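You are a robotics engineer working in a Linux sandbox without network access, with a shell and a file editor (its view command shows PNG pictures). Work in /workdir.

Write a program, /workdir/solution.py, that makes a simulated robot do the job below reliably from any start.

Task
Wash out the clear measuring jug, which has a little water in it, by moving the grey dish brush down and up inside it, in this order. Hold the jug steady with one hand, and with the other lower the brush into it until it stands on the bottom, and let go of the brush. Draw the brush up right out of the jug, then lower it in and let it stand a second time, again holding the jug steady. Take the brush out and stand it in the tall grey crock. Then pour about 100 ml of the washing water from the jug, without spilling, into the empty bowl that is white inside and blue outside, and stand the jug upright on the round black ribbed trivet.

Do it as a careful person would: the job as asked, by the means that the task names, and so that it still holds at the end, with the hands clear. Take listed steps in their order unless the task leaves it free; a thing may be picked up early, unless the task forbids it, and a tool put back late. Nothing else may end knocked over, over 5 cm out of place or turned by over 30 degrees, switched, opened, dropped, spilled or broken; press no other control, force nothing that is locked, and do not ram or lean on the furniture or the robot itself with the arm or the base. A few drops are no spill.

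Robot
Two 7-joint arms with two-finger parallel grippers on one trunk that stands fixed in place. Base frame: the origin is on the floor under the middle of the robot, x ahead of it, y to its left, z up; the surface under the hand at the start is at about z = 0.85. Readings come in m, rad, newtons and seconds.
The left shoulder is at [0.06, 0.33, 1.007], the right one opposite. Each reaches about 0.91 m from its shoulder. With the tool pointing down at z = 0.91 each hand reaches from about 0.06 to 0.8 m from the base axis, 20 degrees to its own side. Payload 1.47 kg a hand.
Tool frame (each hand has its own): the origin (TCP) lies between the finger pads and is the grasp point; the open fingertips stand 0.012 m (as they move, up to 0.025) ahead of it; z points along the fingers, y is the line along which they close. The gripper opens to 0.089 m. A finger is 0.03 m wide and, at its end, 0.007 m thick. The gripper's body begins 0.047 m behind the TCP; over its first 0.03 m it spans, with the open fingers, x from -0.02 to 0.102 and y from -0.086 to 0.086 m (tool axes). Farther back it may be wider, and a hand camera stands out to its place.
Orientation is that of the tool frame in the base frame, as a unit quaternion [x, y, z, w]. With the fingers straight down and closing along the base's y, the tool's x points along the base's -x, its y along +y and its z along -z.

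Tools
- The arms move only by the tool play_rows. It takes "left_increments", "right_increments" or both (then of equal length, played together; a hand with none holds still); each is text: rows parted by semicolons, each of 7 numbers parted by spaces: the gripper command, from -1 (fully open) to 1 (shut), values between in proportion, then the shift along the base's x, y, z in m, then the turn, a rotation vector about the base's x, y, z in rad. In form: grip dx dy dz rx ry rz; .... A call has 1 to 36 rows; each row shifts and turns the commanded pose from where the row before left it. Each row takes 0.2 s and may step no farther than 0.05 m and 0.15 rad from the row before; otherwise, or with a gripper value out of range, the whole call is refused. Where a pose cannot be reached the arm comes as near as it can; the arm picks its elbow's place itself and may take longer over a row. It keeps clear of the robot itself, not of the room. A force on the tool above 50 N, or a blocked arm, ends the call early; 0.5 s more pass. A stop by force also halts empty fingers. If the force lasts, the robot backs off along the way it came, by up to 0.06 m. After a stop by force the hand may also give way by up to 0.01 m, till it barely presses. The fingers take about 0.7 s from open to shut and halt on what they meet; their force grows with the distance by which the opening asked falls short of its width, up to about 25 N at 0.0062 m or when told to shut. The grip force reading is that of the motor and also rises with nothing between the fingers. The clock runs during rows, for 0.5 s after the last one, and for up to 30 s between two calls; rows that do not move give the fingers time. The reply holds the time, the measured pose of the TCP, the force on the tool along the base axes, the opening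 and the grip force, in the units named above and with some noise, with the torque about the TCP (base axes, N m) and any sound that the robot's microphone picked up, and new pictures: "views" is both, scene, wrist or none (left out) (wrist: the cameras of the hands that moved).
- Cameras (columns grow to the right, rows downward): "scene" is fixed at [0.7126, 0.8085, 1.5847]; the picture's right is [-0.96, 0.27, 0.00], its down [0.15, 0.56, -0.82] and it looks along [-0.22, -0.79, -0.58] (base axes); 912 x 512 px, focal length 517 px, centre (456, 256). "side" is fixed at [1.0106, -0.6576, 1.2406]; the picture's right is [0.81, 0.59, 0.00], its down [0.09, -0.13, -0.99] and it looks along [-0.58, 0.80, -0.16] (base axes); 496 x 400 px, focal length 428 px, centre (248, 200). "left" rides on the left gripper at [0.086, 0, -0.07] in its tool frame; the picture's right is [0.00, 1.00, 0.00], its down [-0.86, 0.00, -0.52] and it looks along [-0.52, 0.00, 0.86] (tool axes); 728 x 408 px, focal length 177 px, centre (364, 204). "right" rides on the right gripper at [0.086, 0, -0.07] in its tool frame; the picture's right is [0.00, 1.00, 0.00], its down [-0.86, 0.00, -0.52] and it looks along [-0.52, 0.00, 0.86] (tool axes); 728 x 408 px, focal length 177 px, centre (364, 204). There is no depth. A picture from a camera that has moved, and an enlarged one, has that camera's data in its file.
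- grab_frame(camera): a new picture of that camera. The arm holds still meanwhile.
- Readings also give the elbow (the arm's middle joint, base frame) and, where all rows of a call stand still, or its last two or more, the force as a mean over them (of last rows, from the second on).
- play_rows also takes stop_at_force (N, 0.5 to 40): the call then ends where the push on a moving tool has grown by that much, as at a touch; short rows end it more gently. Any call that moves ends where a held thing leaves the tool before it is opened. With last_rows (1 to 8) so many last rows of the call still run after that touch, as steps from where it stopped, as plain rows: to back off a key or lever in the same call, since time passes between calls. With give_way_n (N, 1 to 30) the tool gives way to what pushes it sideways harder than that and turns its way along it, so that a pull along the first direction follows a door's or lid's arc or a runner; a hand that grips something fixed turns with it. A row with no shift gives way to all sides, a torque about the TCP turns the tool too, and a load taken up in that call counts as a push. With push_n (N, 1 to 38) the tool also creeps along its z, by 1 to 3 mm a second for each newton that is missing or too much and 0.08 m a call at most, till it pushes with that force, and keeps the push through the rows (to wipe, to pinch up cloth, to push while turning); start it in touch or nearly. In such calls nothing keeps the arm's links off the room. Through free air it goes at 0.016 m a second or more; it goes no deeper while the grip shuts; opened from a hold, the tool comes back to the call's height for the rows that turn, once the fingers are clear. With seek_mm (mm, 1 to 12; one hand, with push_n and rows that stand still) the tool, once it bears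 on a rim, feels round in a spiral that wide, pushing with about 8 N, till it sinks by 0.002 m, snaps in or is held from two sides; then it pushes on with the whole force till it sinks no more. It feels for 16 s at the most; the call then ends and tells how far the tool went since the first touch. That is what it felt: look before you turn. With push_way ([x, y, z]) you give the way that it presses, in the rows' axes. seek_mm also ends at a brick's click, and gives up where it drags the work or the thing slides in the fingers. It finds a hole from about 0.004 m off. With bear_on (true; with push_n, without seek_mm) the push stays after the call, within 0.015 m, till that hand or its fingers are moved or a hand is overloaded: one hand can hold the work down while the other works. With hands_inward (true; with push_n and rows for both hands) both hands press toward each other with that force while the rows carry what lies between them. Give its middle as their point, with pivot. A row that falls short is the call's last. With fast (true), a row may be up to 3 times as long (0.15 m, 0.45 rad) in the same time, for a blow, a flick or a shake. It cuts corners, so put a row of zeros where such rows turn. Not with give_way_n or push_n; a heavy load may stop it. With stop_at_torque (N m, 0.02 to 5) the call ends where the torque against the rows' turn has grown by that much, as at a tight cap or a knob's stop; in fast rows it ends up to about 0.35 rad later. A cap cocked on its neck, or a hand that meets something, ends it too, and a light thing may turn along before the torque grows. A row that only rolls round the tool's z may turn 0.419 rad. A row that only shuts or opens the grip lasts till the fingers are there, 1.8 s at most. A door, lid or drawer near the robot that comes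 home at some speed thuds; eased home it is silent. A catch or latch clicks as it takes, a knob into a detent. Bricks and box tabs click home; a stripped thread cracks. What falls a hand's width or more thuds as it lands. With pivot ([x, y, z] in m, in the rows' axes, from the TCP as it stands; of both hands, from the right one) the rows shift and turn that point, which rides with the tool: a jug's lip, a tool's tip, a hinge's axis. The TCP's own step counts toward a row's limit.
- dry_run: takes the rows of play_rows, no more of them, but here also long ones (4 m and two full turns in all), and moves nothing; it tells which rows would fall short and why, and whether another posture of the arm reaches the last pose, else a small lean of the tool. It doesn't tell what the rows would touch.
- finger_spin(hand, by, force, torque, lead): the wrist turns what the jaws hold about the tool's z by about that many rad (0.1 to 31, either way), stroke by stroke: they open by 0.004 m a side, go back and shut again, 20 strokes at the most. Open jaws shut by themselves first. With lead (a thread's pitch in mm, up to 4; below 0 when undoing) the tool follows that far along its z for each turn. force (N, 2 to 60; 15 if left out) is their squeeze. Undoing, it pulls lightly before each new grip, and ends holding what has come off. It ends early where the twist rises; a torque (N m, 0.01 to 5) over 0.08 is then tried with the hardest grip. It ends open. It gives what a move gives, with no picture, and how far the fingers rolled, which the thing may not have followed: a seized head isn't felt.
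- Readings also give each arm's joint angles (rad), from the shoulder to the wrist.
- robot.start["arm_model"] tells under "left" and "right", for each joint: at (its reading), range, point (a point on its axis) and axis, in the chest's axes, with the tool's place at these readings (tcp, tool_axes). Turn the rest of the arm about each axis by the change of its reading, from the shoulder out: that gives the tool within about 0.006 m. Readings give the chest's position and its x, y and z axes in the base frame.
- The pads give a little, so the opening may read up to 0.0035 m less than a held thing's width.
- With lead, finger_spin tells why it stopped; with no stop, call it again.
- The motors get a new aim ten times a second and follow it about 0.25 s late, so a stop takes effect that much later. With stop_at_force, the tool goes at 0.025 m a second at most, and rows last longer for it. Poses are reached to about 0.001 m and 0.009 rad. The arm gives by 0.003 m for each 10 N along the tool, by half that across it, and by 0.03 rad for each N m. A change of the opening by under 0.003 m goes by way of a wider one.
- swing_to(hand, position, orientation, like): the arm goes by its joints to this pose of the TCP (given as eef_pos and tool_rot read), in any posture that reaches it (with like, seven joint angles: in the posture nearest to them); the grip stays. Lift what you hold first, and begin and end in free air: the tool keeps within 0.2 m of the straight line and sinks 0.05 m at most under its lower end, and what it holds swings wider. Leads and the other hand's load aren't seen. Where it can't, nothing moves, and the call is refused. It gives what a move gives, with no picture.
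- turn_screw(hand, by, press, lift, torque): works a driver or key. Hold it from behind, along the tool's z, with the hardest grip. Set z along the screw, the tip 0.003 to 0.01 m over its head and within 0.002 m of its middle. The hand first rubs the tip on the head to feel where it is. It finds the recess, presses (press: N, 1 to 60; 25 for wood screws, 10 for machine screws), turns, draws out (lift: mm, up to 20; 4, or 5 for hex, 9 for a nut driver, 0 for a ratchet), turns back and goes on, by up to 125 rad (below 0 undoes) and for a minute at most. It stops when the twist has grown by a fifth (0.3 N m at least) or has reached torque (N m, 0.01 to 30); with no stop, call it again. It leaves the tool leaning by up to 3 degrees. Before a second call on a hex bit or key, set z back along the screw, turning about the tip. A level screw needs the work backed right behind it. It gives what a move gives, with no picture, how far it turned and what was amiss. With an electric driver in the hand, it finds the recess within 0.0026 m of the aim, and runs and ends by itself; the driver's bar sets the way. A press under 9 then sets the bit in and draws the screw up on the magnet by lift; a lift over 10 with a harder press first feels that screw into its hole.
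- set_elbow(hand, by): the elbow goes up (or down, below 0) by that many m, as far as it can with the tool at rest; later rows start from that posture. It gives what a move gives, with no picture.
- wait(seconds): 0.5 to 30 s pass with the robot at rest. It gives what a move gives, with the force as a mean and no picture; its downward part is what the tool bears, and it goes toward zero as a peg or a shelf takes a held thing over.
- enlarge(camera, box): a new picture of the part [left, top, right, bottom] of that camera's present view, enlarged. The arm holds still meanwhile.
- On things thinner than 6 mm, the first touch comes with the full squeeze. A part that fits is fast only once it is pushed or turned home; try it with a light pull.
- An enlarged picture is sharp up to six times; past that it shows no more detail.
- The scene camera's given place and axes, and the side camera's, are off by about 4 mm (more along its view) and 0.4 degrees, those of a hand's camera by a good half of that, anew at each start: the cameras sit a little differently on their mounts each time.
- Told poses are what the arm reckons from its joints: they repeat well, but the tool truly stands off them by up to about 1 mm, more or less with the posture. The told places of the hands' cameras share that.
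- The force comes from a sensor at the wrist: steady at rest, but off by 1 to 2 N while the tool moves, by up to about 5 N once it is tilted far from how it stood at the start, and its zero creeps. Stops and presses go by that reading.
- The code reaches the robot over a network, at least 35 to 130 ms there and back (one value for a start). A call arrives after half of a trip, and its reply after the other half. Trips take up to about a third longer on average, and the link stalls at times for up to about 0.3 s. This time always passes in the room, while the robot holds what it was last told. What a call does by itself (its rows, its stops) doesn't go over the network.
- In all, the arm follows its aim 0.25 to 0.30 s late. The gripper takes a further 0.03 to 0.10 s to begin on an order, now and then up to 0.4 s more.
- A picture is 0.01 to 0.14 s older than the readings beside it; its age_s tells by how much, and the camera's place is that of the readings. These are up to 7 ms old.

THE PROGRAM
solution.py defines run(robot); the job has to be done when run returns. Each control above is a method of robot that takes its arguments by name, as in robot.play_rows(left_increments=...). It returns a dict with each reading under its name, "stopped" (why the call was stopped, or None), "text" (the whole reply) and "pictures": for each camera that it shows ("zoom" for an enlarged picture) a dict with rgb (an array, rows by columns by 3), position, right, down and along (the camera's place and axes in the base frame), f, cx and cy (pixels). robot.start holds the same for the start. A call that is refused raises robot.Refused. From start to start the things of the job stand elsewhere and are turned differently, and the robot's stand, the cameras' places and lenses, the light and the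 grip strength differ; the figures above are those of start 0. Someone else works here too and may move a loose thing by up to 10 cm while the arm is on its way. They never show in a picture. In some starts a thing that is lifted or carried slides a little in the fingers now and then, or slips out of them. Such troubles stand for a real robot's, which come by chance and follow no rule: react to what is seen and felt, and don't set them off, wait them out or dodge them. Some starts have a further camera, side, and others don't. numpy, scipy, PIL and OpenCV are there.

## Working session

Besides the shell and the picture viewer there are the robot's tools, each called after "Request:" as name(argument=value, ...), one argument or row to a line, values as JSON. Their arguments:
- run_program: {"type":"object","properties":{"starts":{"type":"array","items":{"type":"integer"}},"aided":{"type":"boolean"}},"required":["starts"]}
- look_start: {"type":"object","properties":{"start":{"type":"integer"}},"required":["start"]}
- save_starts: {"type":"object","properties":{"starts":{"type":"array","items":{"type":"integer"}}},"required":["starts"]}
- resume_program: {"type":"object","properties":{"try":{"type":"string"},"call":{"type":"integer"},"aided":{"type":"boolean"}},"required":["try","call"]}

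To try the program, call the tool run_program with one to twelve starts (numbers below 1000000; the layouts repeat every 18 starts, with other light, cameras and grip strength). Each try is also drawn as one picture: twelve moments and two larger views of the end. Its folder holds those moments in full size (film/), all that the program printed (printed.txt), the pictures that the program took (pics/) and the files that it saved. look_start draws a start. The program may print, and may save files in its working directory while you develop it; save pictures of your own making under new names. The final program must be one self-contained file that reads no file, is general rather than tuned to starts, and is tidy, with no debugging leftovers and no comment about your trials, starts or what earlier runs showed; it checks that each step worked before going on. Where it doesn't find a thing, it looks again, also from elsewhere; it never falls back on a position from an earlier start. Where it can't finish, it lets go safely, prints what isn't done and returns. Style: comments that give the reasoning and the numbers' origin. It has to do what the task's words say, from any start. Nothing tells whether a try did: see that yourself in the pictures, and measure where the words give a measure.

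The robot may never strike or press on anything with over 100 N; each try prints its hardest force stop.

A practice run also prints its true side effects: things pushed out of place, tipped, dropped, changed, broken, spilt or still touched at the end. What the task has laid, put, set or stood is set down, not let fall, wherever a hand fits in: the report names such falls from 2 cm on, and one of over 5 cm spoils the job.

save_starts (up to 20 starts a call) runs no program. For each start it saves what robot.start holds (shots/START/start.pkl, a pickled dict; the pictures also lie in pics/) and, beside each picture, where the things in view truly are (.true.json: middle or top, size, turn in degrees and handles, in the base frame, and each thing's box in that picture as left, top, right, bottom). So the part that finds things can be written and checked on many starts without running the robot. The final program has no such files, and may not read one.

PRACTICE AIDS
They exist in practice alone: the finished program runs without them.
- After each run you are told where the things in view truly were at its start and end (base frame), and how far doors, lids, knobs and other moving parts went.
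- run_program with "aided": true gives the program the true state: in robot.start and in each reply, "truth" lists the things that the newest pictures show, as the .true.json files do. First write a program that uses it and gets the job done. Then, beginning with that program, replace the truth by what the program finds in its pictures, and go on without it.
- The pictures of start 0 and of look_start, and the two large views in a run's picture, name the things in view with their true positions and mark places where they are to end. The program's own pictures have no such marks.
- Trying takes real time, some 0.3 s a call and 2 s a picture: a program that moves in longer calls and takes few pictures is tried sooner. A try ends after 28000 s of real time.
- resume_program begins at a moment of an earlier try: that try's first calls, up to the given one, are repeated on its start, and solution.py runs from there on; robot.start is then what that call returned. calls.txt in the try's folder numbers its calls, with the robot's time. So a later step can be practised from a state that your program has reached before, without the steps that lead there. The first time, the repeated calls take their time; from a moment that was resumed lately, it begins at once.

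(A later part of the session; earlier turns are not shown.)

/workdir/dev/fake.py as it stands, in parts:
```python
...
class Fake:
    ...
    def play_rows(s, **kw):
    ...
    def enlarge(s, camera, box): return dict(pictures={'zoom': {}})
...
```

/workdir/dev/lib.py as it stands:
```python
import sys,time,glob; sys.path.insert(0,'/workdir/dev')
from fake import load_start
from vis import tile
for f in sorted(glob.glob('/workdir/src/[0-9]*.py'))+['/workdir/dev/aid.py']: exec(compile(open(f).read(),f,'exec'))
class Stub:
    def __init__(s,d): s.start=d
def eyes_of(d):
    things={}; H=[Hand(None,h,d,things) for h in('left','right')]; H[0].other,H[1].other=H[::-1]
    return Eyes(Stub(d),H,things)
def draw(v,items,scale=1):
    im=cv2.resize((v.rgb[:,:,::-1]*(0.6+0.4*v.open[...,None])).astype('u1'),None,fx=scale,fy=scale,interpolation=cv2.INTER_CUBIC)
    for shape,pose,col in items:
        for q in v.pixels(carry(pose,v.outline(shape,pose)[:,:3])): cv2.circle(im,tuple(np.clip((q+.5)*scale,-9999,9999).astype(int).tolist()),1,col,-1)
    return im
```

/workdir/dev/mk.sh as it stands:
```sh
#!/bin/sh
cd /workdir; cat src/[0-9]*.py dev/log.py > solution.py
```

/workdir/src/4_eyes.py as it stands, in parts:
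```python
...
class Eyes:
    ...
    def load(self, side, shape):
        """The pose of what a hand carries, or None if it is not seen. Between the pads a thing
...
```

Request:
run_program(
  starts=[54,55,57,58,59,62,63,64,65,67,68,69],
  aided=true,
)

```text
start 54: the program ran to its end; ended at 236 s after 171 calls; force stops 0; side effects: none; picture: runs/013_start54/film.png
truly, at the start (base frame, m): measuring jug middle [0.5, 0.108, 0.922], turned 22.0 degrees; dish brush middle [0.36, -0.149, 0.87], turned 95.0 degrees; utensil crock middle [0.647, -0.206, 0.93], turned -36.0 degrees; cereal bowl middle [0.415, 0.343, 0.884], turned 108.0 degrees; trivet top [0.791, 0.246, 0.868], turned 66.0 degrees
truly, at the end (base frame, m): measuring jug middle [0.78, 0.255, 0.94], turned 136.0 degrees; dish brush middle [0.659, -0.189, 0.976], turned -120.0 degrees; utensil crock middle [0.647, -0.206, 0.93], turned -36.0 degrees; cereal bowl middle [0.415, 0.343, 0.884], turned 108.0 degrees; trivet top [0.791, 0.246, 0.868], turned 66.0 degrees
truly, parts that move: left hot plate heat dial turns from 210 (shut) to 0 (open) degrees: 210 at the start, 210 to 210 on the way, 210 at the end
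Trying to stand the brush in the jug: the right hand missed the brush.
Done: the bowl holds about 102 ml.
real 682 s, cpu 44 s

start 55: the program ran to its end; ended at 217 s after 172 calls; force stops 0; side effects: none; picture: runs/013_start55/film.png
truly, at the start (base frame, m): measuring jug middle [0.457, 0.065, 0.922], turned 82.0 degrees; dish brush middle [0.323, 0.018, 0.87], turned -96.0 degrees; utensil crock middle [0.511, -0.145, 0.93], turned 20.0 degrees; cereal bowl middle [0.323, 0.373, 0.884], turned -87.0 degrees; trivet top [0.675, 0.228, 0.868], turned 50.0 degrees
truly, at the end (base frame, m): measuring jug middle [0.669, 0.242, 0.94], turned 104.0 degrees; dish brush middle [0.524, -0.165, 0.977], turned 118.0 degrees; utensil crock middle [0.511, -0.145, 0.93], turned 20.0 degrees; cereal bowl middle [0.323, 0.373, 0.884], turned -87.0 degrees; trivet top [0.675, 0.228, 0.868], turned 50.0 degrees
Done: the bowl holds about 98 ml.
real 676 s, cpu 45 s

start 57: the program ran to its end; ended at 210 s after 160 calls; force stops 0; side effects: none; picture: runs/013_start57/film.png
truly, at the start (base frame, m): measuring jug middle [0.553, 0.144, 0.922], turned 89.0 degrees; dish brush middle [0.403, -0.129, 0.87], turned -77.0 degrees; utensil crock middle [0.639, -0.154, 0.93], turned 158.0 degrees; cereal bowl middle [0.467, 0.468, 0.884], turned 23.0 degrees; trivet top [0.787, 0.141, 0.868], turned -179.0 degrees
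truly, at the end (base frame, m): measuring jug middle [0.773, 0.144, 0.94], turned 164.0 degrees; dish brush middle [0.65, -0.174, 0.977], turned 121.0 degrees; utensil crock middle [0.639, -0.154, 0.93], turned 158.0 degrees; cereal bowl middle [0.467, 0.468, 0.884], turned 23.0 degrees; trivet top [0.787, 0.141, 0.868], turned -179.0 degrees
truly, parts that move: left hot plate heat dial turns from 210 (shut) to 0 (open) degrees: 210 at the start, 210 to 210 on the way, 210 at the end
Done: the bowl holds about 101 ml.
real 742 s, cpu 42 s

start 58: the program ran to its end; ended at 191 s after 144 calls; force stops 0; side effects: none; picture: runs/013_start58/film.png
truly, at the start (base frame, m): measuring jug middle [0.437, 0.176, 0.922], turned -165.0 degrees; dish brush middle [0.412, -0.212, 0.87], turned 155.0 degrees; utensil crock middle [0.654, -0.136, 0.93], turned -54.0 degrees; cereal bowl middle [0.449, 0.412, 0.884], turned -91.0 degrees; trivet top [0.854, 0.259, 0.868], turned -101.0 degrees
truly, at the end (base frame, m): measuring jug middle [0.839, 0.263, 0.94], turned 177.0 degrees; dish brush middle [0.671, -0.122, 0.976], turned -134.0 degrees; utensil crock middle [0.654, -0.136, 0.93], turned -54.0 degrees; cereal bowl middle [0.449, 0.412, 0.884], turned -91.0 degrees; trivet top [0.854, 0.259, 0.868], turned -101.0 degrees
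truly, parts that move: left hot plate heat dial turns from 210 (shut) to 0 (open) degrees: 210 at the start, 210 to 210 on the way, 210 at the end
Done: the bowl holds about 97 ml.
real 626 s, cpu 38 s

start 59: the program ran to its end; ended at 201 s after 157 calls; force stops 0; side effects: none; picture: runs/013_start59/film.png
truly, at the start (base frame, m): measuring jug middle [0.55, 0.065, 0.922], turned 90.0 degrees; dish brush middle [0.394, 0.006, 0.87], turned -65.0 degrees; utensil crock middle [0.651, -0.123, 0.93], turned 52.0 degrees; cereal bowl middle [0.48, 0.46, 0.884], turned -33.0 degrees; trivet top [0.762, 0.246, 0.868], turned 150.0 degrees
truly, at the end (base frame, m): measuring jug middle [0.752, 0.255, 0.94], turned 135.0 degrees; dish brush middle [0.67, -0.133, 0.975], turned 150.0 degrees; utensil crock middle [0.651, -0.123, 0.93], turned 52.0 degrees; cereal bowl middle [0.48, 0.46, 0.884], turned -33.0 degrees; trivet top [0.762, 0.246, 0.868], turned 150.0 degrees
truly, parts that move: left hot plate heat dial turns from 210 (shut) to 0 (open) degrees: 210 at the start, 210 to 210 on the way, 210 at the end
Done: the bowl holds about 101 ml.
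real 665 s, cpu 43 s

start 62: the program ran to its end; ended at 187 s after 142 calls; force stops 0; side effects: none; picture: runs/013_start62/film.png
truly, at the start (base frame, m): measuring jug middle [0.578, 0.199, 0.922], turned 173.0 degrees; dish brush middle [0.384, 0.025, 0.87], turned -94.0 degrees; utensil crock middle [0.611, -0.139, 0.93], turned -109.0 degrees; cereal bowl middle [0.367, 0.532, 0.884], turned 52.0 degrees; trivet top [0.82, 0.28, 0.868], turned -1.0 degrees
truly, at the end (base frame, m): measuring jug middle [0.81, 0.287, 0.94], turned 165.0 degrees; dish brush middle [0.629, -0.127, 0.976], turned -148.0 degrees; utensil crock middle [0.611, -0.139, 0.93], turned -109.0 degrees; cereal bowl middle [0.367, 0.532, 0.884], turned 52.0 degrees; trivet top [0.82, 0.28, 0.868], turned -1.0 degrees
truly, parts that move: left hot plate heat dial turns from 210 (shut) to 0 (open) degrees: 210 at the start, 210 to 210 on the way, 210 at the end
Done: the bowl holds about 96 ml.
real 594 s, cpu 36 s

start 63: the program ran to its end; ended at 185 s after 146 calls; force stops 0; side effects: none; picture: runs/013_start63/film.png
truly, at the start (base frame, m): measuring jug middle [0.515, 0.103, 0.922], turned 101.0 degrees; dish brush middle [0.366, -0.139, 0.87], turned -78.0 degrees; utensil crock middle [0.575, -0.159, 0.93], turned -58.0 degrees; cereal bowl middle [0.373, 0.457, 0.884], turned -20.0 degrees; trivet top [0.751, 0.239, 0.868], turned 121.0 degrees
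truly, at the end (base frame, m): measuring jug middle [0.738, 0.245, 0.94], turned 149.0 degrees; dish brush middle [0.59, -0.175, 0.977], turned 135.0 degrees; utensil crock middle [0.575, -0.159, 0.93], turned -58.0 degrees; cereal bowl middle [0.373, 0.457, 0.884], turned -20.0 degrees; trivet top [0.751, 0.239, 0.868], turned 121.0 degrees
truly, parts that move: left hot plate heat dial turns from 210 (shut) to 0 (open) degrees: 210 at the start, 210 to 210 on the way, 210 at the end
Done: the bowl holds about 96 ml.
real 604 s, cpu 39 s

start 64: the program ran to its end; ended at 208 s after 169 calls; force stops 0; side effects: none; picture: runs/013_start64/film.png
truly, at the start (base frame, m): measuring jug middle [0.45, -0.035, 0.922], turned 174.0 degrees; dish brush middle [0.352, -0.261, 0.87], turned 112.0 degrees; utensil crock middle [0.674, -0.144, 0.93], turned 86.0 degrees; cereal bowl middle [0.442, 0.176, 0.884], turned -163.0 degrees; trivet top [0.718, 0.253, 0.868], turned 23.0 degrees
truly, at the end (base frame, m): measuring jug middle [0.704, 0.244, 0.94], turned -150.0 degrees; dish brush middle [0.684, -0.126, 0.975], turned -120.0 degrees; utensil crock middle [0.674, -0.144, 0.93], turned 86.0 degrees; cereal bowl middle [0.442, 0.176, 0.884], turned -163.0 degrees; trivet top [0.718, 0.253, 0.868], turned 23.0 degrees
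Trying to stand the brush in the jug: the right hand missed the brush.
Done: the bowl holds about 98 ml.
real 681 s, cpu 43 s

start 65: the program ran to its end; ended at 194 s after 112 calls; force stops 0; side effects: none; picture: runs/013_start65/film.png
truly, at the start (base frame, m): measuring jug middle [0.46, 0.053, 0.922], turned -146.0 degrees; dish brush middle [0.361, -0.311, 0.87], turned -177.0 degrees; utensil crock middle [0.54, -0.124, 0.93], turned 89.0 degrees; cereal bowl middle [0.262, 0.264, 0.884], turned 10.0 degrees; trivet top [0.751, 0.22, 0.868], turned 108.0 degrees
truly, at the end (base frame, m): measuring jug middle [0.46, 0.052, 0.922], turned -145.0 degrees; dish brush middle [0.546, -0.146, 0.977], turned 106.0 degrees; utensil crock middle [0.54, -0.124, 0.93], turned 89.0 degrees; cereal bowl middle [0.262, 0.264, 0.884], turned 10.0 degrees; trivet top [0.751, 0.22, 0.868], turned 108.0 degrees
truly, parts that move: left hot plate heat dial turns from 210 (shut) to 0 (open) degrees: 210 at the start, 210 to 210 on the way, 210 at the end
Trying to stand the brush in the crock: the brush does not stand in the crock.
Trying to stand the brush in the crock: the right hand cannot get to the brush.
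Trying to stand the brush in the crock: the right hand cannot get to the brush.
Trying to stand the brush in the crock: the right hand cannot get to the brush.
Trying to stand the brush in the crock: the right hand cannot get to the brush.
Not done: stand the brush in the crock; pour 100 ml into the bowl; stand the jug on the trivet.
real 404 s, cpu 77 s

start 67: the program ran to its end; ended at 201 s after 143 calls; force stops 0; side effects: none; picture: runs/013_start67/film.png
truly, at the start (base frame, m): measuring jug middle [0.55, 0.015, 0.922], turned 90.0 degrees; dish brush middle [0.5, -0.129, 0.87], turned 3.0 degrees; utensil crock middle [0.584, -0.292, 0.93], turned -80.0 degrees; cereal bowl middle [0.399, 0.385, 0.884], turned 40.0 degrees; trivet top [0.854, 0.147, 0.868], turned -19.0 degrees
truly, at the end (base frame, m): measuring jug middle [0.84, 0.151, 0.94], turned 165.0 degrees; dish brush middle [0.595, -0.312, 0.977], turned 121.0 degrees; utensil crock middle [0.584, -0.292, 0.93], turned -80.0 degrees; cereal bowl middle [0.399, 0.385, 0.884], turned 40.0 degrees; trivet top [0.854, 0.147, 0.868], turned -19.0 degrees
truly, parts that move: left hot plate heat dial turns from 210 (shut) to 0 (open) degrees: 210 at the start, 210 to 210 on the way, 210 at the end
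Done: the bowl holds about 100 ml.
real 615 s, cpu 38 s

start 68: the program ran to its end; ended at 258 s after 181 calls; force stops 0; side effects: none; picture: runs/013_start68/film.png
truly, at the start (base frame, m): measuring jug middle [0.471, 0.174, 0.922], turned -114.0 degrees; dish brush middle [0.439, -0.155, 0.87], turned 118.0 degrees; utensil crock middle [0.628, -0.238, 0.93], turned 103.0 degrees; cereal bowl middle [0.406, 0.489, 0.884], turned -149.0 degrees; trivet top [0.897, 0.194, 0.868], turned -83.0 degrees
truly, at the end (base frame, m): measuring jug middle [0.887, 0.203, 0.94], turned 147.0 degrees; dish brush middle [0.649, -0.248, 0.977], turned 164.0 degrees; utensil crock middle [0.628, -0.238, 0.93], turned 103.0 degrees; cereal bowl middle [0.406, 0.489, 0.884], turned -149.0 degrees; trivet top [0.897, 0.194, 0.868], turned -83.0 degrees
truly, parts that move: left hot plate heat dial turns from 210 (shut) to 0 (open) degrees: 210 at the start, 210 to 210 on the way, 210 at the end
Trying to stand the brush in the jug a second time: the right hand cannot get to the brush.
Trying to stand the brush in the jug a second time: the right hand cannot get to the brush.
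Trying to stand the brush in the jug a second time: the right hand cannot get to the brush.
Done: the bowl holds about 96 ml.
real 728 s, cpu 51 s

start 69: the program ran to its end; ended at 204 s after 159 calls; force stops 0; side effects: none; picture: runs/013_start69/film.png
truly, at the start (base frame, m): measuring jug middle [0.546, -0.023, 0.922], turned 88.0 degrees; dish brush middle [0.332, -0.072, 0.87], turned -59.0 degrees; utensil crock middle [0.606, -0.271, 0.93], turned -69.0 degrees; cereal bowl middle [0.32, 0.183, 0.884], turned 55.0 degrees; trivet top [0.586, 0.213, 0.868], turned -175.0 degrees
truly, at the end (base frame, m): measuring jug middle [0.586, 0.226, 0.94], turned 87.0 degrees; dish brush middle [0.617, -0.29, 0.977], turned 121.0 degrees; utensil crock middle [0.606, -0.271, 0.93], turned -69.0 degrees; cereal bowl middle [0.32, 0.183, 0.884], turned 55.0 degrees; trivet top [0.586, 0.213, 0.868], turned -175.0 degrees
truly, parts that move: left hot plate heat dial turns from 210 (shut) to 0 (open) degrees: 210 at the start, 210 to 210 on the way, 210 at the end
Done: the bowl holds about 100 ml.
real 698 s, cpu 43 s
```

```bash
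cd /workdir; cat dev/rp.py; for n in 54 64; do echo == $n; head -32 runs/013_start$n/log.txt | grep -v '   swing\|   off' | cut -c1-200; done
```

```text
# replay recorded looks: rp.py RUN [indices to draw] ; without indices prints errors for all
from lib import *
import lib
def crop(v,items,c,r,size=420):
    sc=size/(2*r/v.pixel_size(c)); o=v.pixels(c); M=np.array([[sc,0,size/2-sc*o[0]],[0,sc,size/2-sc*o[1]]])
    im=cv2.warpAffine((v.rgb[:,:,::-1]*(0.7+0.3*v.open[...,None])).astype('u1'),M,(size,size),flags=cv2.INTER_CUBIC)
    for shape,pose,col in items:
        for q in v.pixels(carry(pose,v.outline(shape,pose)[:,:3])): cv2.circle(im,tuple(np.clip(np.round(M@np.r_[q,1]),-9999,9999).astype(int).tolist()),1,col,-1)
    return im
class Run:
    def __init__(s,name):
        s.dir=glob.glob(f'/workdir/runs/*{name}')[-1]; s.D=pickle.load(open(s.dir+'/rec.pkl','rb')); s.rec=s.D['rec']; s.cal=pickle.load(open(s.dir+'/cal.pkl','rb')) if glob.glob(s.dir+'/cal.pkl') else {}
    def eyes(s,i):
        r=s.rec[i]; d=dict(r['readings'],pictures=s.D['plain']); e=eyes_of(d); e.things.update(r['things']); e.mounts=dict(r['mounts']); vars(e).update(r['state']); vars(e).update(s.cal.get(i,{})); e.mounts=dict(e.mounts); e.V=[]; e.last=None
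        for k,(l,h) in r['loads'].items(): e.hands[k].load,e.hands[k].hold=l,h
        pics=[(c,{**p,'rgb':cv2.imdecode(p['rgb'],1)}) for c,p in r['pics']]; used=[]
        def cu(camera,target,radius):
            k=[j for j,(c,p) in enumerate(pics) if c==camera]; k=[j for j in k if j not in used] or k
            if k: used.append(k[0]); v=e.view(camera,pics[k[0]][1],target); e.V.append(v)
            else: v=e.view(camera,e.plain[camera],target); v.open[:]=0
            return v
        e.close_up=cu; return e,r
    def call(s,i):
        r=s.rec[i]
        if r['name']=='check': r['name']='load'; r['args']=['right' if 'brush' in r['args'][0] else 'left',r['args'][0]]
        if r['name']=='water_in_bowl' and '008' in s.dir: r['things']['bowl']=true_poses(s.rec[0]['truth'])['bowl']
        e,r=s.eyes(i); t0=time.time(); a=[vars(lib)[x] if isinstance(x,str) and x.endswith('outline') else Guess(x['pose'],x['doubt'],x['pivot']) if isinstance(x,dict) else x for x in r['args']]
        try: out=getattr(e,r['name'])(*a)
        except Trouble as t: out=None; print('TROUBLE',t)
        n={'locate':a[0] if a else 0,'survey':'jug','standing_brush':'brush','water_in_bowl':'bowl','jug_on_trivet':'jug'}.get(r['name']) or [k for k in LOOKS if k in str(r['args'][1])][0]
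        r['dt']=time.time()-t0; s.cal[i+1]=dict(mounts=dict(e.mounts),covariance=e.covariance)
        pose=out if np.ndim(out)==2 else e.things.get(n); return e,r,n,pose,out
def err(r,n,pose):
    t=[t for t in r['truth'] if n in t['name']]
    if not t or pose is None: return ''
    t=t[0]; c={'jug':[.0145,0,.0725],'brush':[0,0,.0195],'crock':[0,0,.08],'bowl':[0,0,.034],'trivet':[0,0,.018]}[n]
    o=str(np.round((carry(pose,np.array([c]))[0]-t.get('centre',t.get('top')))*1000).astype(int))
    if n in('jug','brush'): o+=' yaw %.0f/%.0f tilt %.1f/%s'%(bearing(pose[:3,0])/DEG,t['yaw'],np.arccos(min(1,pose[2,2]))/DEG,t.get('tilt'))
    return o
if __name__=='__main__':
    R=Run(sys.argv[1]); I=[int(x) for x in sys.argv[2:]]; ims=[]; import os
    for i in I or [i for i,r in enumerate(R.rec) if not (isinstance(r["out"],str) and r["args"]==["trivet"])]:
        e,r,n,pose,out=R.call(i)
        print(i,r['name'][:6],n,'%.1fs'%r['dt'],'%.2f x%.0f %d/%d'%(e.last[0],e.last[1],len(e.last[2]),len(e.V)) if isinstance(e.last,tuple) else e.last,'' if np.ndim(out)==2 or r['name']=='locate' else out,err(r,n,pose),'| before '+err(r,n,r['things'].get(n)) if r['name'] not in('locate','water_in_bowl') else '',flush=True)
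        if I: ims+=[crop(v,[] if os.environ.get('RAW') else [(LOOKS[n].shape,pose,(0,0,255))],carry(pose,LOOKS[n].shape(Z)[:,:3]).mean(0),float(os.environ.get('R',.15))) for v in e.V]
    if not I: pickle.dump(R.cal,open(R.dir+'/cal.pkl','wb'))
    if ims:
        ims+=[ims[0]*0]*(-len(ims)%3); cv2.imwrite('../view/z.png',np.vstack([np.hstack(ims[k:k+3]) for k in range(0,len(ims),3)]))
== 54
   look 0 survey [['crock', 'bowl', 'trivet', 'jug', 'brush']] ['scene', 'left', 'right'] 8.2s None
   look 1 locate ['brush'] ['scene', 'left', 'right'] 1.4s None
11.8 play_rows wash>take_brush>set_gap gaps 0.0888 0.05 F [-0.4, -0.1, -0.2] [-0.3, 0.1, 0.0]  
17.1 swing_to wash>take_brush>reach_lying_brush>travel gaps 0.0888 0.05 F [-0.4, -0.2, -0.2] [0.1, 0.1, 0.0]  
   look 2 locate ['brush'] ['scene', 'left', 'right'] 1.4s None
20.8 play_rows wash>take_brush>move gaps 0.0888 0.05 F [-0.4, -0.2, -0.3] [-0.2, -0.3, 0.2]  
22.3 play_rows wash>take_brush>take>grip>set_gap gaps 0.0888 0.0 F [-0.4, -0.4, -0.4] [-0.2, -0.2, 0.3]  
23.8 play_rows recover>set_gap gaps 0.0888 0.03 F [-0.5, -0.4, -0.2] [-0.2, -0.3, 0.1]  
25.2 play_rows recover>back_off>move gaps 0.0888 0.03 F [-0.1, -0.2, -0.1] [0.0, -0.1, 0.3]  
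26.9 swing_to recover>park>travel gaps 0.0888 0.03 F [-0.1, -0.2, -0.1] [-0.1, -0.2, 0.5]  
28.5 swing_to recover>park>travel gaps 0.0888 0.03 F [-0.2, -0.1, -0.1] [-0.5, -0.2, -0.2]  
30.0 play_rows recover>set_gap gaps 0.058 0.03 F [-0.1, -0.1, -0.1] [-0.4, -0.1, -0.1]  
31.3 play_rows recover>park>move gaps 0.058 0.03 F [-0.2, -0.6, 0.0] [-0.5, -0.2, -0.3]  
   look 3 locate ['brush'] ['scene', 'left', 'right'] 1.5s None
34.6 play_rows wash>take_brush>set_gap gaps 0.058 0.05 F [0.0, -0.5, 0.1] [-0.6, 0.0, -0.1]  
37.1 swing_to wash>take_brush>reach_lying_brush>travel gaps 0.058 0.05 F [0.0, 0.0, 0.1] [0.1, 0.1, 0.1]  
   look 4 locate ['brush'] ['scene', 'left', 'right'] 1.5s None
41.0 play_rows wash>take_brush>move gaps 0.058 0.05 F [-0.1, -0.4, -0.2] [-0.3, 0.1, 0.0]  
42.5 play_rows wash>take_brush>take>grip>set_gap gaps 0.058 0.0248 F [0.0, -0.1, 0.0] [-0.6, 0.1, 0.1]  
44.4 play_rows wash>take_brush>move gaps 0.058 0.0248 F [-0.1, -0.4, -0.2] [-0.4, -0.1, -0.4]  
   look 5 locate ['jug'] ['scene', 'left'] 1.1s None
49.5 swing_to wash>steady_jug>close_in_on_jug>travel gaps 0.058 0.0248 F [1.2, 3.8, 0.3] [-0.4, 0.3, -0.4]  
== 64
   look 0 survey [['crock', 'bowl', 'trivet', 'jug', 'brush']] ['scene', 'left', 'right'] 7.2s None
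   look 1 locate ['brush'] ['scene', 'left', 'right'] 1.2s None
10.1 play_rows wash>take_brush>set_gap gaps 0.0888 0.05 F [0.2, -0.1, -0.1] [-0.1, 0.0, 0.1]  
14.8 swing_to wash>take_brush>reach_lying_brush>travel gaps 0.0888 0.05 F [0.1, 0.2, 0.3] [0.1, 0.3, 0.6]  
   look 2 locate ['brush'] ['scene', 'left', 'right'] 1.4s None
18.2 play_rows wash>take_brush>move gaps 0.0888 0.05 F [0.4, 0.0, -0.2] [0.1, -0.1, 0.5]  
19.6 play_rows wash>take_brush>take>grip>set_gap gaps 0.0888 0.0 F [0.5, -0.1, 0.0] [-0.1, -0.2, 0.7]  
21.0 play_rows recover>set_gap gaps 0.0888 0.03 F [0.4, -0.2, 0.0] [0.0, -0.1, 0.4]  
22.4 play_rows recover>back_off>move gaps 0.0888 0.03 F [0.4, -0.2, 0.1] [0.2, 0.0, 0.3]  
25.0 swing_to recover>park>travel gaps 0.0888 0.03 F [0.4, 0.0, -0.1] [-0.3, -0.4, 0.3]  
26.4 play_rows recover>set_gap gaps 0.0581 0.03 F [0.5, 0.0, -0.1] [-0.1, -0.1, 0.3]  
28.0 swing_to recover>park>travel gaps 0.0581 0.03 F [0.3, -0.1, 0.2] [0.2, -0.3, 0.6]  
   look 3 locate ['brush'] ['scene', 'left', 'right'] 1.2s None
30.6 play_rows wash>take_brush>set_gap gaps 0.0581 0.05 F [0.2, -0.2, 0.1] [0.0, 0.0, 0.4]  
33.2 swing_to wash>take_brush>reach_lying_brush>travel gaps 0.0581 0.05 F [0.2, -0.1, 0.2] [0.0, -0.1, 0.4]  
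   look 4 locate ['brush'] ['scene', 'left', 'right'] 1.4s None
36.8 play_rows wash>take_brush>move gaps 0.0581 0.05 F [0.2, -0.1, 0.0] [-0.1, 0.0, 0.4]  
38.2 play_rows wash>take_brush>take>grip>set_gap gaps 0.0581 0.0248 F [0.3, -0.1, 0.1] [0.0, 0.6, 0.4]  
40.1 play_rows wash>take_brush>move gaps 0.0581 0.0248 F [0.4, 0.1, -0.3] [0.0, 0.1, -0.2]  
   look 5 locate ['jug'] ['scene', 'left'] 0.6s None
44.7 swing_to wash>steady_jug>close_in_on_jug>travel gaps 0.0581 0.0248 F [0.4, 0.0, -0.2] [-0.6, -0.2, -0.6]  
   look 6 locate ['jug'] ['scene', 'left'] 0.7s None
```

View /workdir/runs/013_start65/film.png

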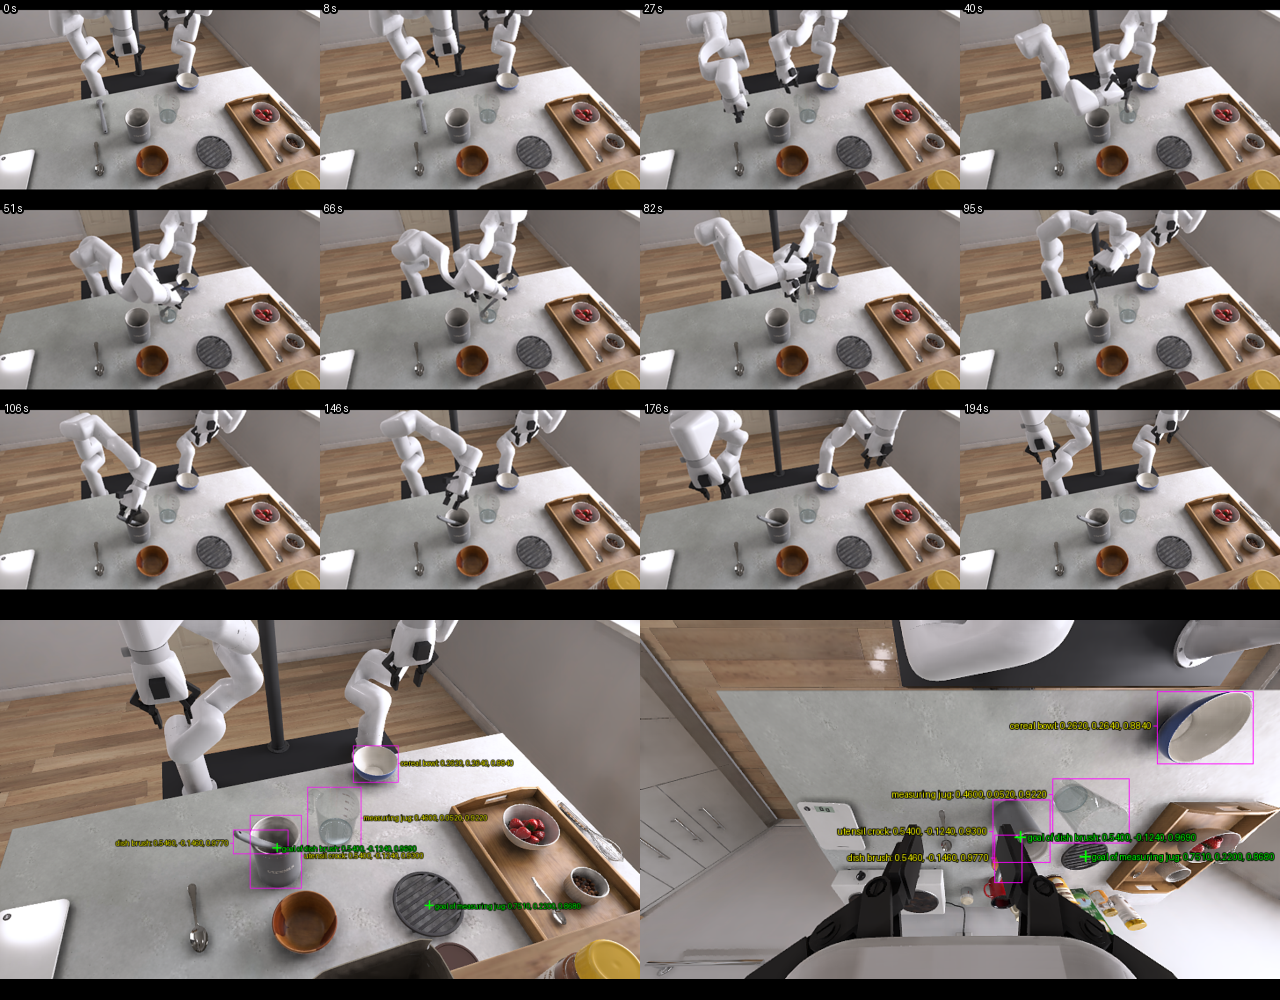

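```bash
cd /workdir/dev; export OMP_NUM_THREADS=1; (python3 rp.py 013_start65 > /tmp/a.txt 2>&1 & (python3 rp.py 013_start54 | head -7; python3 rp.py 013_start64 | head -7) > /tmp/b.txt 2>/dev/null; wait); cat /tmp/a.txt /tmp/b.txt | cut -c1-200; grep -n -A14 'put_brush_away>stand_brush>touch' ../runs/013_start65/log.txt | cut -c1-170
```

```text
0 survey jug 7.5s 0.41 x1 3/3 None [ 1 -2  0] yaw -145/-146 tilt 0.0/0 | before 
1 locate brush 1.4s 0.54 x2 3/3  [ 4  0 -1] yaw -177/-177 tilt 0.0/0 
2 locate brush 0.9s 0.52 x1 2/2  [ 2  0 -1] yaw -177/-177 tilt 0.0/0 
3 locate jug 0.6s 0.40 x0 2/2  [ 0 -1  0] yaw -146/-146 tilt 0.0/0 
4 locate jug 0.6s 0.44 x1 2/2  [ 0 -1  0] yaw -145/-146 tilt 0.0/0 
5 load brush 0.9s 0.51 x3 2/2  [ 0 -1  3] yaw 120/127 tilt 92.8/93 | before [-1  0  3] yaw 121/127 tilt 93.3/93
6 standi brush 1.3s 0.58 x0 1/2  [0 1 2] yaw -110/-111 tilt 61.4/62 | before [ 4 -1  4] yaw -108/-111 tilt 64.7/62
7 load brush 0.9s 0.49 x2 2/2  [-1 -1  2] yaw 65/67 tilt 92.6/93 | before [-3  0  2] yaw 91/67 tilt 93.1/93
8 standi brush 1.9s 0.57 x3 2/3  [-1 -1  0] yaw -89/-89 tilt 58.1/59 | before [-1  0  2] yaw -90/-89 tilt 58.5/59
9 locate crock 0.2s 0.51 x9 2/2  [-1 -1  0] 
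10 locate crock 0.2s 0.48 x3 2/2  [-1 -1  0] 
11 load brush 1.3s 0.44 x1 3/3  [0 0 0] yaw -98/-95 tilt 94.0/95 | before [2 2 1] yaw -76/-95 tilt 93.2/95
12 locate crock 0.2s 0.46 x0 1/1  [-2 -1  0] 
13 standi brush 0.0s None None [  8 -24 -55] yaw 105/-77 tilt 62.9/94 | before [  8 -24 -55] yaw 105/-77 tilt 62.9/94
14 locate brush 34.0s 0.41 x0 1/6  [ 266 -354 -104] yaw -104/106 tilt 65.0/62 
15 locate brush 5.1s 0.37 x0 1/2  [ 379 -237 -112] yaw -175/106 tilt 124.8/62 
16 locate brush 3.4s 0.26 x8 2/2  [ 395 -238 -112] yaw -176/106 tilt 124.8/62 
17 locate brush 3.9s 0.27 x0 1/2  [ 415 -225 -110] yaw -8/106 tilt 95.0/62 
18 locate brush 3.7s 0.32 x0 1/2  [ 417 -233 -104] yaw -5/106 tilt 65.0/62 
0 survey jug 7.7s 0.43 x4 3/3 None [-3  2  0] yaw 21/22 tilt 0.0/0 | before 
1 locate brush 1.3s 0.50 x2 3/3  [ 0  2 -1] yaw 95/95 tilt 0.0/0 
2 locate brush 1.3s 0.49 x5 3/3  [ 1 -1 -1] yaw 95/95 tilt 0.0/0 
3 locate brush 1.4s 0.50 x2 3/3  [ 1 -1 -1] yaw 93/93 tilt 0.0/0 
4 locate brush 1.4s 0.52 x2 3/3  [ 0 -2 -1] yaw 93/93 tilt 0.0/0 
5 locate jug 1.0s 0.51 x0 2/2  [-1 -1  0] yaw 21/22 tilt 0.0/0 
6 locate jug 1.1s 0.52 x0 1/2  [-1 -1  0] yaw 21/22 tilt 0.0/0 
0 survey jug 6.7s 0.37 x2 3/3 None [1 1 0] yaw 176/174 tilt 0.0/0 | before 
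1 locate brush 1.0s 0.54 x2 3/3  [ 2  2 -1] yaw 112/112 tilt 0.0/0 
2 locate brush 1.3s 0.54 x2 3/3  [ 1  0 -1] yaw 112/112 tilt 0.0/0 
3 locate brush 1.1s 0.50 x1 3/3  [ 2  0 -1] yaw 113/113 tilt 0.0/0 
4 locate brush 1.3s 0.55 x1 3/3  [ 1  0 -1] yaw 113/113 tilt 0.0/0 
5 locate jug 0.6s 0.46 x1 2/2  [1 0 0] yaw 175/174 tilt 0.0/0 
6 locate jug 0.6s 0.42 x1 2/2  [1 0 0] yaw 174/174 tilt 0.0/0 
73:105.0 play_rows put_brush_away>stand_brush>touch_down>move gaps 0.0575 0.0248 F [0.0, 0.0, -0.1] [-0.2, -0.4, -0.4] stopped in row 5 (right hand): the force on the too
74-106.2 play_rows put_brush_away>stand_brush>let_go>set_gap gaps 0.0575 0.0505 F [0.0, 0.1, 0.0] [-0.2, -0.2, -0.5]  
75-107.5 play_rows put_brush_away>stand_brush>back_off>move gaps 0.0575 0.0505 F [0.1, 0.3, 0.1] [-0.3, -0.1, -0.6]  
76-109.1 wait put_brush_away>stand_brush gaps 0.0575 0.0505 F [0.1, 0.4, -0.1] [-0.2, -0.1, -0.5]  
77-   look 13 standing_brush ['crock'] [] 0.0s None
78-   look 14 locate ['brush'] ['scene', 'left', 'right', 'scene', 'left', 'right'] 36.7s None
79-145.9 play_rows recover>set_gap gaps 0.0575 0.0585 F [-0.1, 0.2, 0.0] [-0.5, -0.2, -0.6]  
80-   swing [0.96, -0.04, -0.16, 1.98, -0.99, 1.4, 2.16] [-0.35, -0.55, 0.16, 1.84, -0.19, 1.88, 2.17]
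81-   off [-0.02, -0.0, 0.01, -0.0, 0.01, -0.0, -0.01]
82-148.3 swing_to recover>park>travel gaps 0.0575 0.0585 F [-0.1, 0.1, 0.0] [-0.1, -0.3, -0.3]  
83-   swing [-0.38, -0.56, 0.18, 1.84, -0.18, 1.88, 2.16] [-1.67, -1.06, 0.48, 1.7, 0.61, 2.35, 2.18]
84-   off [0.5, 0.21, 0.01, 0.05, -0.18, -0.22, 0.38]
85-150.0 swing_to recover>park>travel gaps 0.0575 0.0585 F [0.0, 0.2, 0.0] [-0.1, -0.1, -0.5]  
86-150.8 play_rows recover>park>move gaps 0.0575 0.0585 F [0.0, 0.0, -0.1] [-0.3, -0.2, -0.5]  
87-   look 15 locate ['brush'] ['left', 'right'] 4.8s None
```

```bash
cd /workdir/dev; export OMP_NUM_THREADS=1; head -22 ../runs/013_start54/calls.txt | cut -c1-150; ls ../runs/013_start54/film; R=.2 python3 rp.py 013_start65 15 16 17
```

```text
1 0.1 s grab_frame
2 0.3 s grab_frame
3 0.4 s grab_frame
4 8.7 s enlarge
5 8.8 s enlarge
6 9.0 s enlarge
7 11.8 s play_rows
8 17.1 s swing_to
9 17.2 s enlarge
10 17.4 s enlarge
11 17.5 s enlarge
12 20.8 s play_rows
13 22.3 s play_rows
14 23.8 s play_rows
15 25.2 s play_rows
16 26.9 s swing_to
17 28.5 s swing_to
18 30.0 s play_rows
19 31.3 s play_rows
20 31.4 s enlarge
21 31.6 s enlarge
22 31.7 s enlarge
00_0s.png
01_17s.png
02_35s.png
03_49s.png
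04_69s.png
05_89s.png
06_108s.png
07_128s.png
08_151s.png
09_173s.png
10_207s.png
11_236s.png
15 locate brush 5.0s 0.37 x0 1/2  [ 379 -237 -112] yaw -175/106 tilt 124.8/62 
16 locate brush 3.4s 0.26 x8 2/2  [ 395 -238 -112] yaw -176/106 tilt 124.8/62 
17 locate brush 4.2s 0.27 x0 1/2  [ 415 -225 -110] yaw -8/106 tilt 95.0/62 
```

View /workdir/view/z.png

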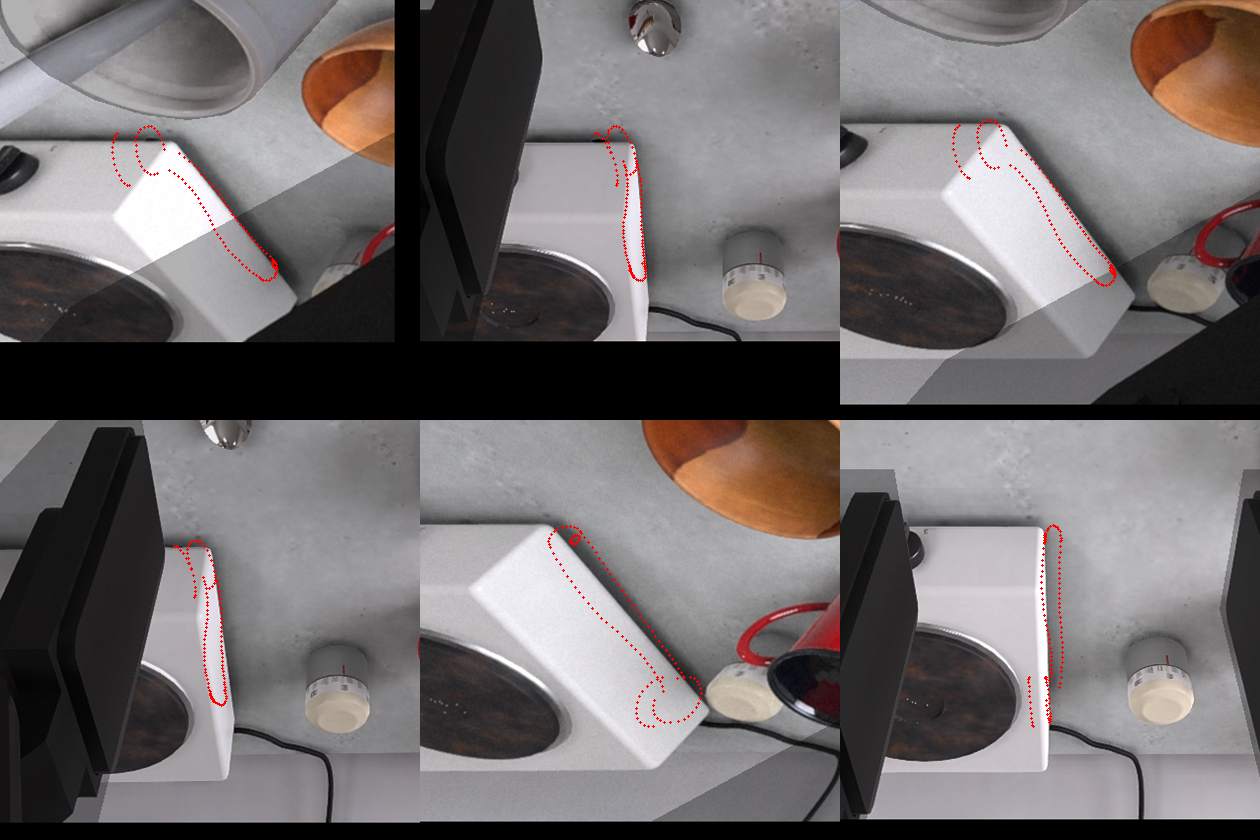

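```bash
cd /workdir; cat > solution.py <<'E'
import numpy as np, cv2
def run(robot):
    o = robot.start; print(o['right_eef_pos'], o['right_tool_rot'], o['right_finger_gap'])
    ims = []
    def shot():
        r = robot.enlarge(camera='right', box=[244, 100, 484, 235]); ims.append(cv2.resize(r['pictures']['zoom']['rgb'][:, :, ::-1], (640, 360)))
        print([(t['centre'], t['yaw'], t.get('tilt')) for t in r.get('truth', []) if 'brush' in t['name']])
    shot()
    o = robot.play_rows(right_increments='1 0 0 0 0 0 0; 1 0 0 0 0 0 0'); print(o['right_eef_pos'], o['right_finger_gap'], o['right_finger_force'], o.get('heard'), o['text'][:300])
    shot()
    o = robot.play_rows(right_increments='-0.12 0 0 0 0 0 0; -0.12 0 0 0 0 0 0'); shot()
    o = robot.play_rows(right_increments='1 0 0 0 0 0 0; 1 0 0 0 0 0 0'); print(o['right_eef_pos'], o['right_finger_gap'], o['right_finger_force']); shot()
    cv2.imwrite('miss.png', np.vstack([np.hstack(ims[:2]), np.hstack(ims[2:])]))
E
```

```text
(no output)
```

Request:
resume_program(
  try="013_start54",
  call=12,
  aided=true,
)

```text
start 54: the program ran to its end; ended at 26 s after 7 calls; force stops 0; side effects: none; picture: runs/014_start54/film.png
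truly, at the start (base frame, m): measuring jug middle [0.5, 0.108, 0.922], turned 22.0 degrees; dish brush middle [0.36, -0.149, 0.87], turned 95.0 degrees; utensil crock middle [0.647, -0.206, 0.93], turned -36.0 degrees; cereal bowl middle [0.415, 0.343, 0.884], turned 108.0 degrees; trivet top [0.791, 0.246, 0.868], turned 66.0 degrees
truly, at the end (base frame, m): measuring jug middle [0.5, 0.108, 0.922], turned 22.0 degrees; dish brush middle [0.419, -0.107, 0.87], turned 93.0 degrees; utensil crock middle [0.647, -0.206, 0.93], turned -36.0 degrees; cereal bowl middle [0.415, 0.343, 0.884], turned 108.0 degrees; trivet top [0.791, 0.246, 0.868], turned 66.0 degrees; tablespoon middle [0.72, -0.355, 0.859], turned 4.0 degrees
[0.368, -0.2319, 0.8784] [0.734, -0.674, -0.066, -0.061] 0.05
[([0.419, -0.107, 0.87], 93.0, 0)]
[0.3679, -0.2319, 0.8785] 0.0 15.5 None clock: 22.4
left_eef_pos: [0.3153, 0.2324, 1.2409]
left_tool_rot: [0.0, 1.0, 0.002, -0.002]
left_wrist_force: [-0.1, 0.0, -0.2]
left_mean force: [-0.31, -0.29, -0.35]
left_wrist_torque: [0.0, 0.0, 0.0]
left_finger_gap: 0.0888
left_finger_force: 0.1
left_joint angles: [1.407, -0.649, -0.508, 1.665, -
[([0.419, -0.107, 0.87], 93.0, 0)]
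[([0.419, -0.107, 0.87], 93.0, 0)]
[0.3679, -0.2319, 0.8785] 0.0 16.8
[([0.419, -0.107, 0.87], 93.0, 0)]
```

```bash
cd /workdir; sh dev/mk.sh; cd dev; export OMP_NUM_THREADS=1
grep -n 'look\|recover' ../runs/013_start68/log.txt | cut -c1-110 | sed -n 5,34p
python3 - <<'E'
import pickle,glob,numpy as np,lib
for d in sorted(glob.glob('/workdir/runs/01[123]_*'))+sorted(glob.glob('/workdir/runs/008_*')):
    R=pickle.load(open(d+'/rec.pkl','rb'))['rec']
    s=[(i,[(t['centre'],t['yaw'],t.get('tilt')) for t in r['truth'] if 'brush' in t['name']][0]) for i,r in enumerate(R) if r['name']=='locate' and r['args']==['brush']]
    if len(s)>2: print(d[-12:],s[1:2],s[2:6])
E
```

```text
15:   look 4 locate ['jug'] ['scene', 'left'] 0.6s None
34:   look 5 load ['right'] ['scene', 'right'] 1.0s pose
42:   look 6 standing_brush ['jug'] ['scene', 'left', 'right'] 2.0s pose
43:64.5 play_rows recover>set_gap gaps 0.008 0.0575 F [0.6, 1.1, 1.6] [0.8, 0.6, 1.2]  
46:66.7 swing_to recover>park>travel gaps 0.008 0.0575 F [0.9, 1.4, 1.5] [0.5, 0.3, 0.9]  
49:68.7 swing_to recover>park>travel gaps 0.008 0.0575 F [0.7, 1.2, 1.5] [-0.1, 0.2, 0.5]  
50:   look 7 standing_brush ['jug'] ['scene', 'left', 'right'] 2.1s pose
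52:73.8 play_rows recover>set_gap gaps 0.008 0.0575 F [0.5, 1.3, 1.6] [-0.1, 0.0, 0.2]  
53:75.5 play_rows recover>park>move gaps 0.008 0.0575 F [0.5, 1.0, 1.7] [0.0, -0.3, 0.2]  
54:77.0 play_rows recover>set_gap gaps 0.0375 0.0575 F [0.3, 1.3, 1.4] [-0.1, -0.1, 0.0]  
55:78.3 play_rows recover>back_off>move gaps 0.0375 0.0575 F [0.6, 1.2, 1.2] [-0.1, 0.1, 0.2]  
58:80.9 swing_to recover>park>travel gaps 0.0375 0.0575 F [-0.3, -0.1, -0.7] [0.0, 0.0, 0.3]  
59:   look 8 standing_brush ['jug'] ['scene', 'left', 'right'] 2.2s pose
61:86.3 play_rows recover>set_gap gaps 0.0375 0.0575 F [0.0, 0.0, -0.5] [0.0, 0.2, 0.2]  
62:88.0 play_rows recover>park>move gaps 0.0375 0.0575 F [0.1, 0.0, -0.3] [0.0, 0.3, 0.2]  
63:89.2 play_rows recover>set_gap gaps 0.0575 0.0575 F [0.0, -0.3, -0.4] [-0.1, 0.2, 0.3]  
66:90.9 swing_to recover>park>travel gaps 0.0575 0.0575 F [0.0, -0.2, -0.2] [-0.1, 0.1, 0.0]  
67:   look 9 standing_brush ['jug'] ['scene', 'left', 'right'] 2.4s pose
75:   look 10 standing_brush ['jug'] ['scene', 'left', 'right'] 2.1s pose
80:   look 11 locate ['jug'] ['scene', 'left'] 0.7s None
90:   look 12 locate ['jug'] ['left'] 0.3s None
100:   look 13 load ['right'] ['scene', 'right'] 1.1s pose
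108:   look 14 standing_brush ['jug'] ['left', 'right'] 1.4s pose
121:   look 15 locate ['crock'] ['scene', 'left'] 0.3s None
128:   look 16 locate ['crock'] ['scene', 'left'] 0.3s None
129:   look 17 load ['right'] ['scene', 'left', 'right'] 1.4s pose
132:   look 18 locate ['crock'] ['scene', 'left'] 0.3s None
138:   look 19 standing_brush ['crock'] ['left'] 0.5s pose
145:   look 20 locate ['jug'] ['scene', 'left', 'right'] 0.8s None
149:   look 21 locate ['jug'] ['scene', 'left', 'right'] 1.0s None
/011_start22 [(2, ([0.412, -0.212, 0.87], 155.0, 0))] [(3, ([0.418, -0.213, 0.87], 155.0, 0)), (4, ([0.418, -0.213, 0.87], 155.0, 0)), (6, ([0.483, -0.243, 0.87], 158.0, 0)), (7, ([0.483, -0.243, 0.87], 158.0, 0))]
/012_start38 [(2, ([0.441, -0.163, 0.87], -111.0, 0))] [(3, ([0.412, -0.238, 0.87], -111.0, 0))]
/013_start54 [(2, ([0.36, -0.149, 0.87], 95.0, 0))] [(3, ([0.419, -0.107, 0.87], 93.0, 0)), (4, ([0.419, -0.107, 0.87], 93.0, 0))]
/013_start64 [(2, ([0.352, -0.261, 0.87], 112.0, 0))] [(3, ([0.411, -0.248, 0.87], 113.0, 0)), (4, ([0.411, -0.248, 0.87], 113.0, 0))]
/013_start65 [(2, ([0.361, -0.311, 0.87], -177.0, 0))] [(14, ([0.546, -0.146, 0.977], 106.0, 62)), (15, ([0.546, -0.146, 0.977], 106.0, 62)), (16, ([0.546, -0.146, 0.977], 106.0, 62)), (17, ([0.546, -0.146, 0.977], 106.0, 62))]
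s/008_start3 [(2, ([0.403, -0.129, 0.87], -77.0, 0))] [(3, ([0.39, -0.107, 0.87], -73.0, 0)), (4, ([0.39, -0.107, 0.87], -73.0, 0))]
```

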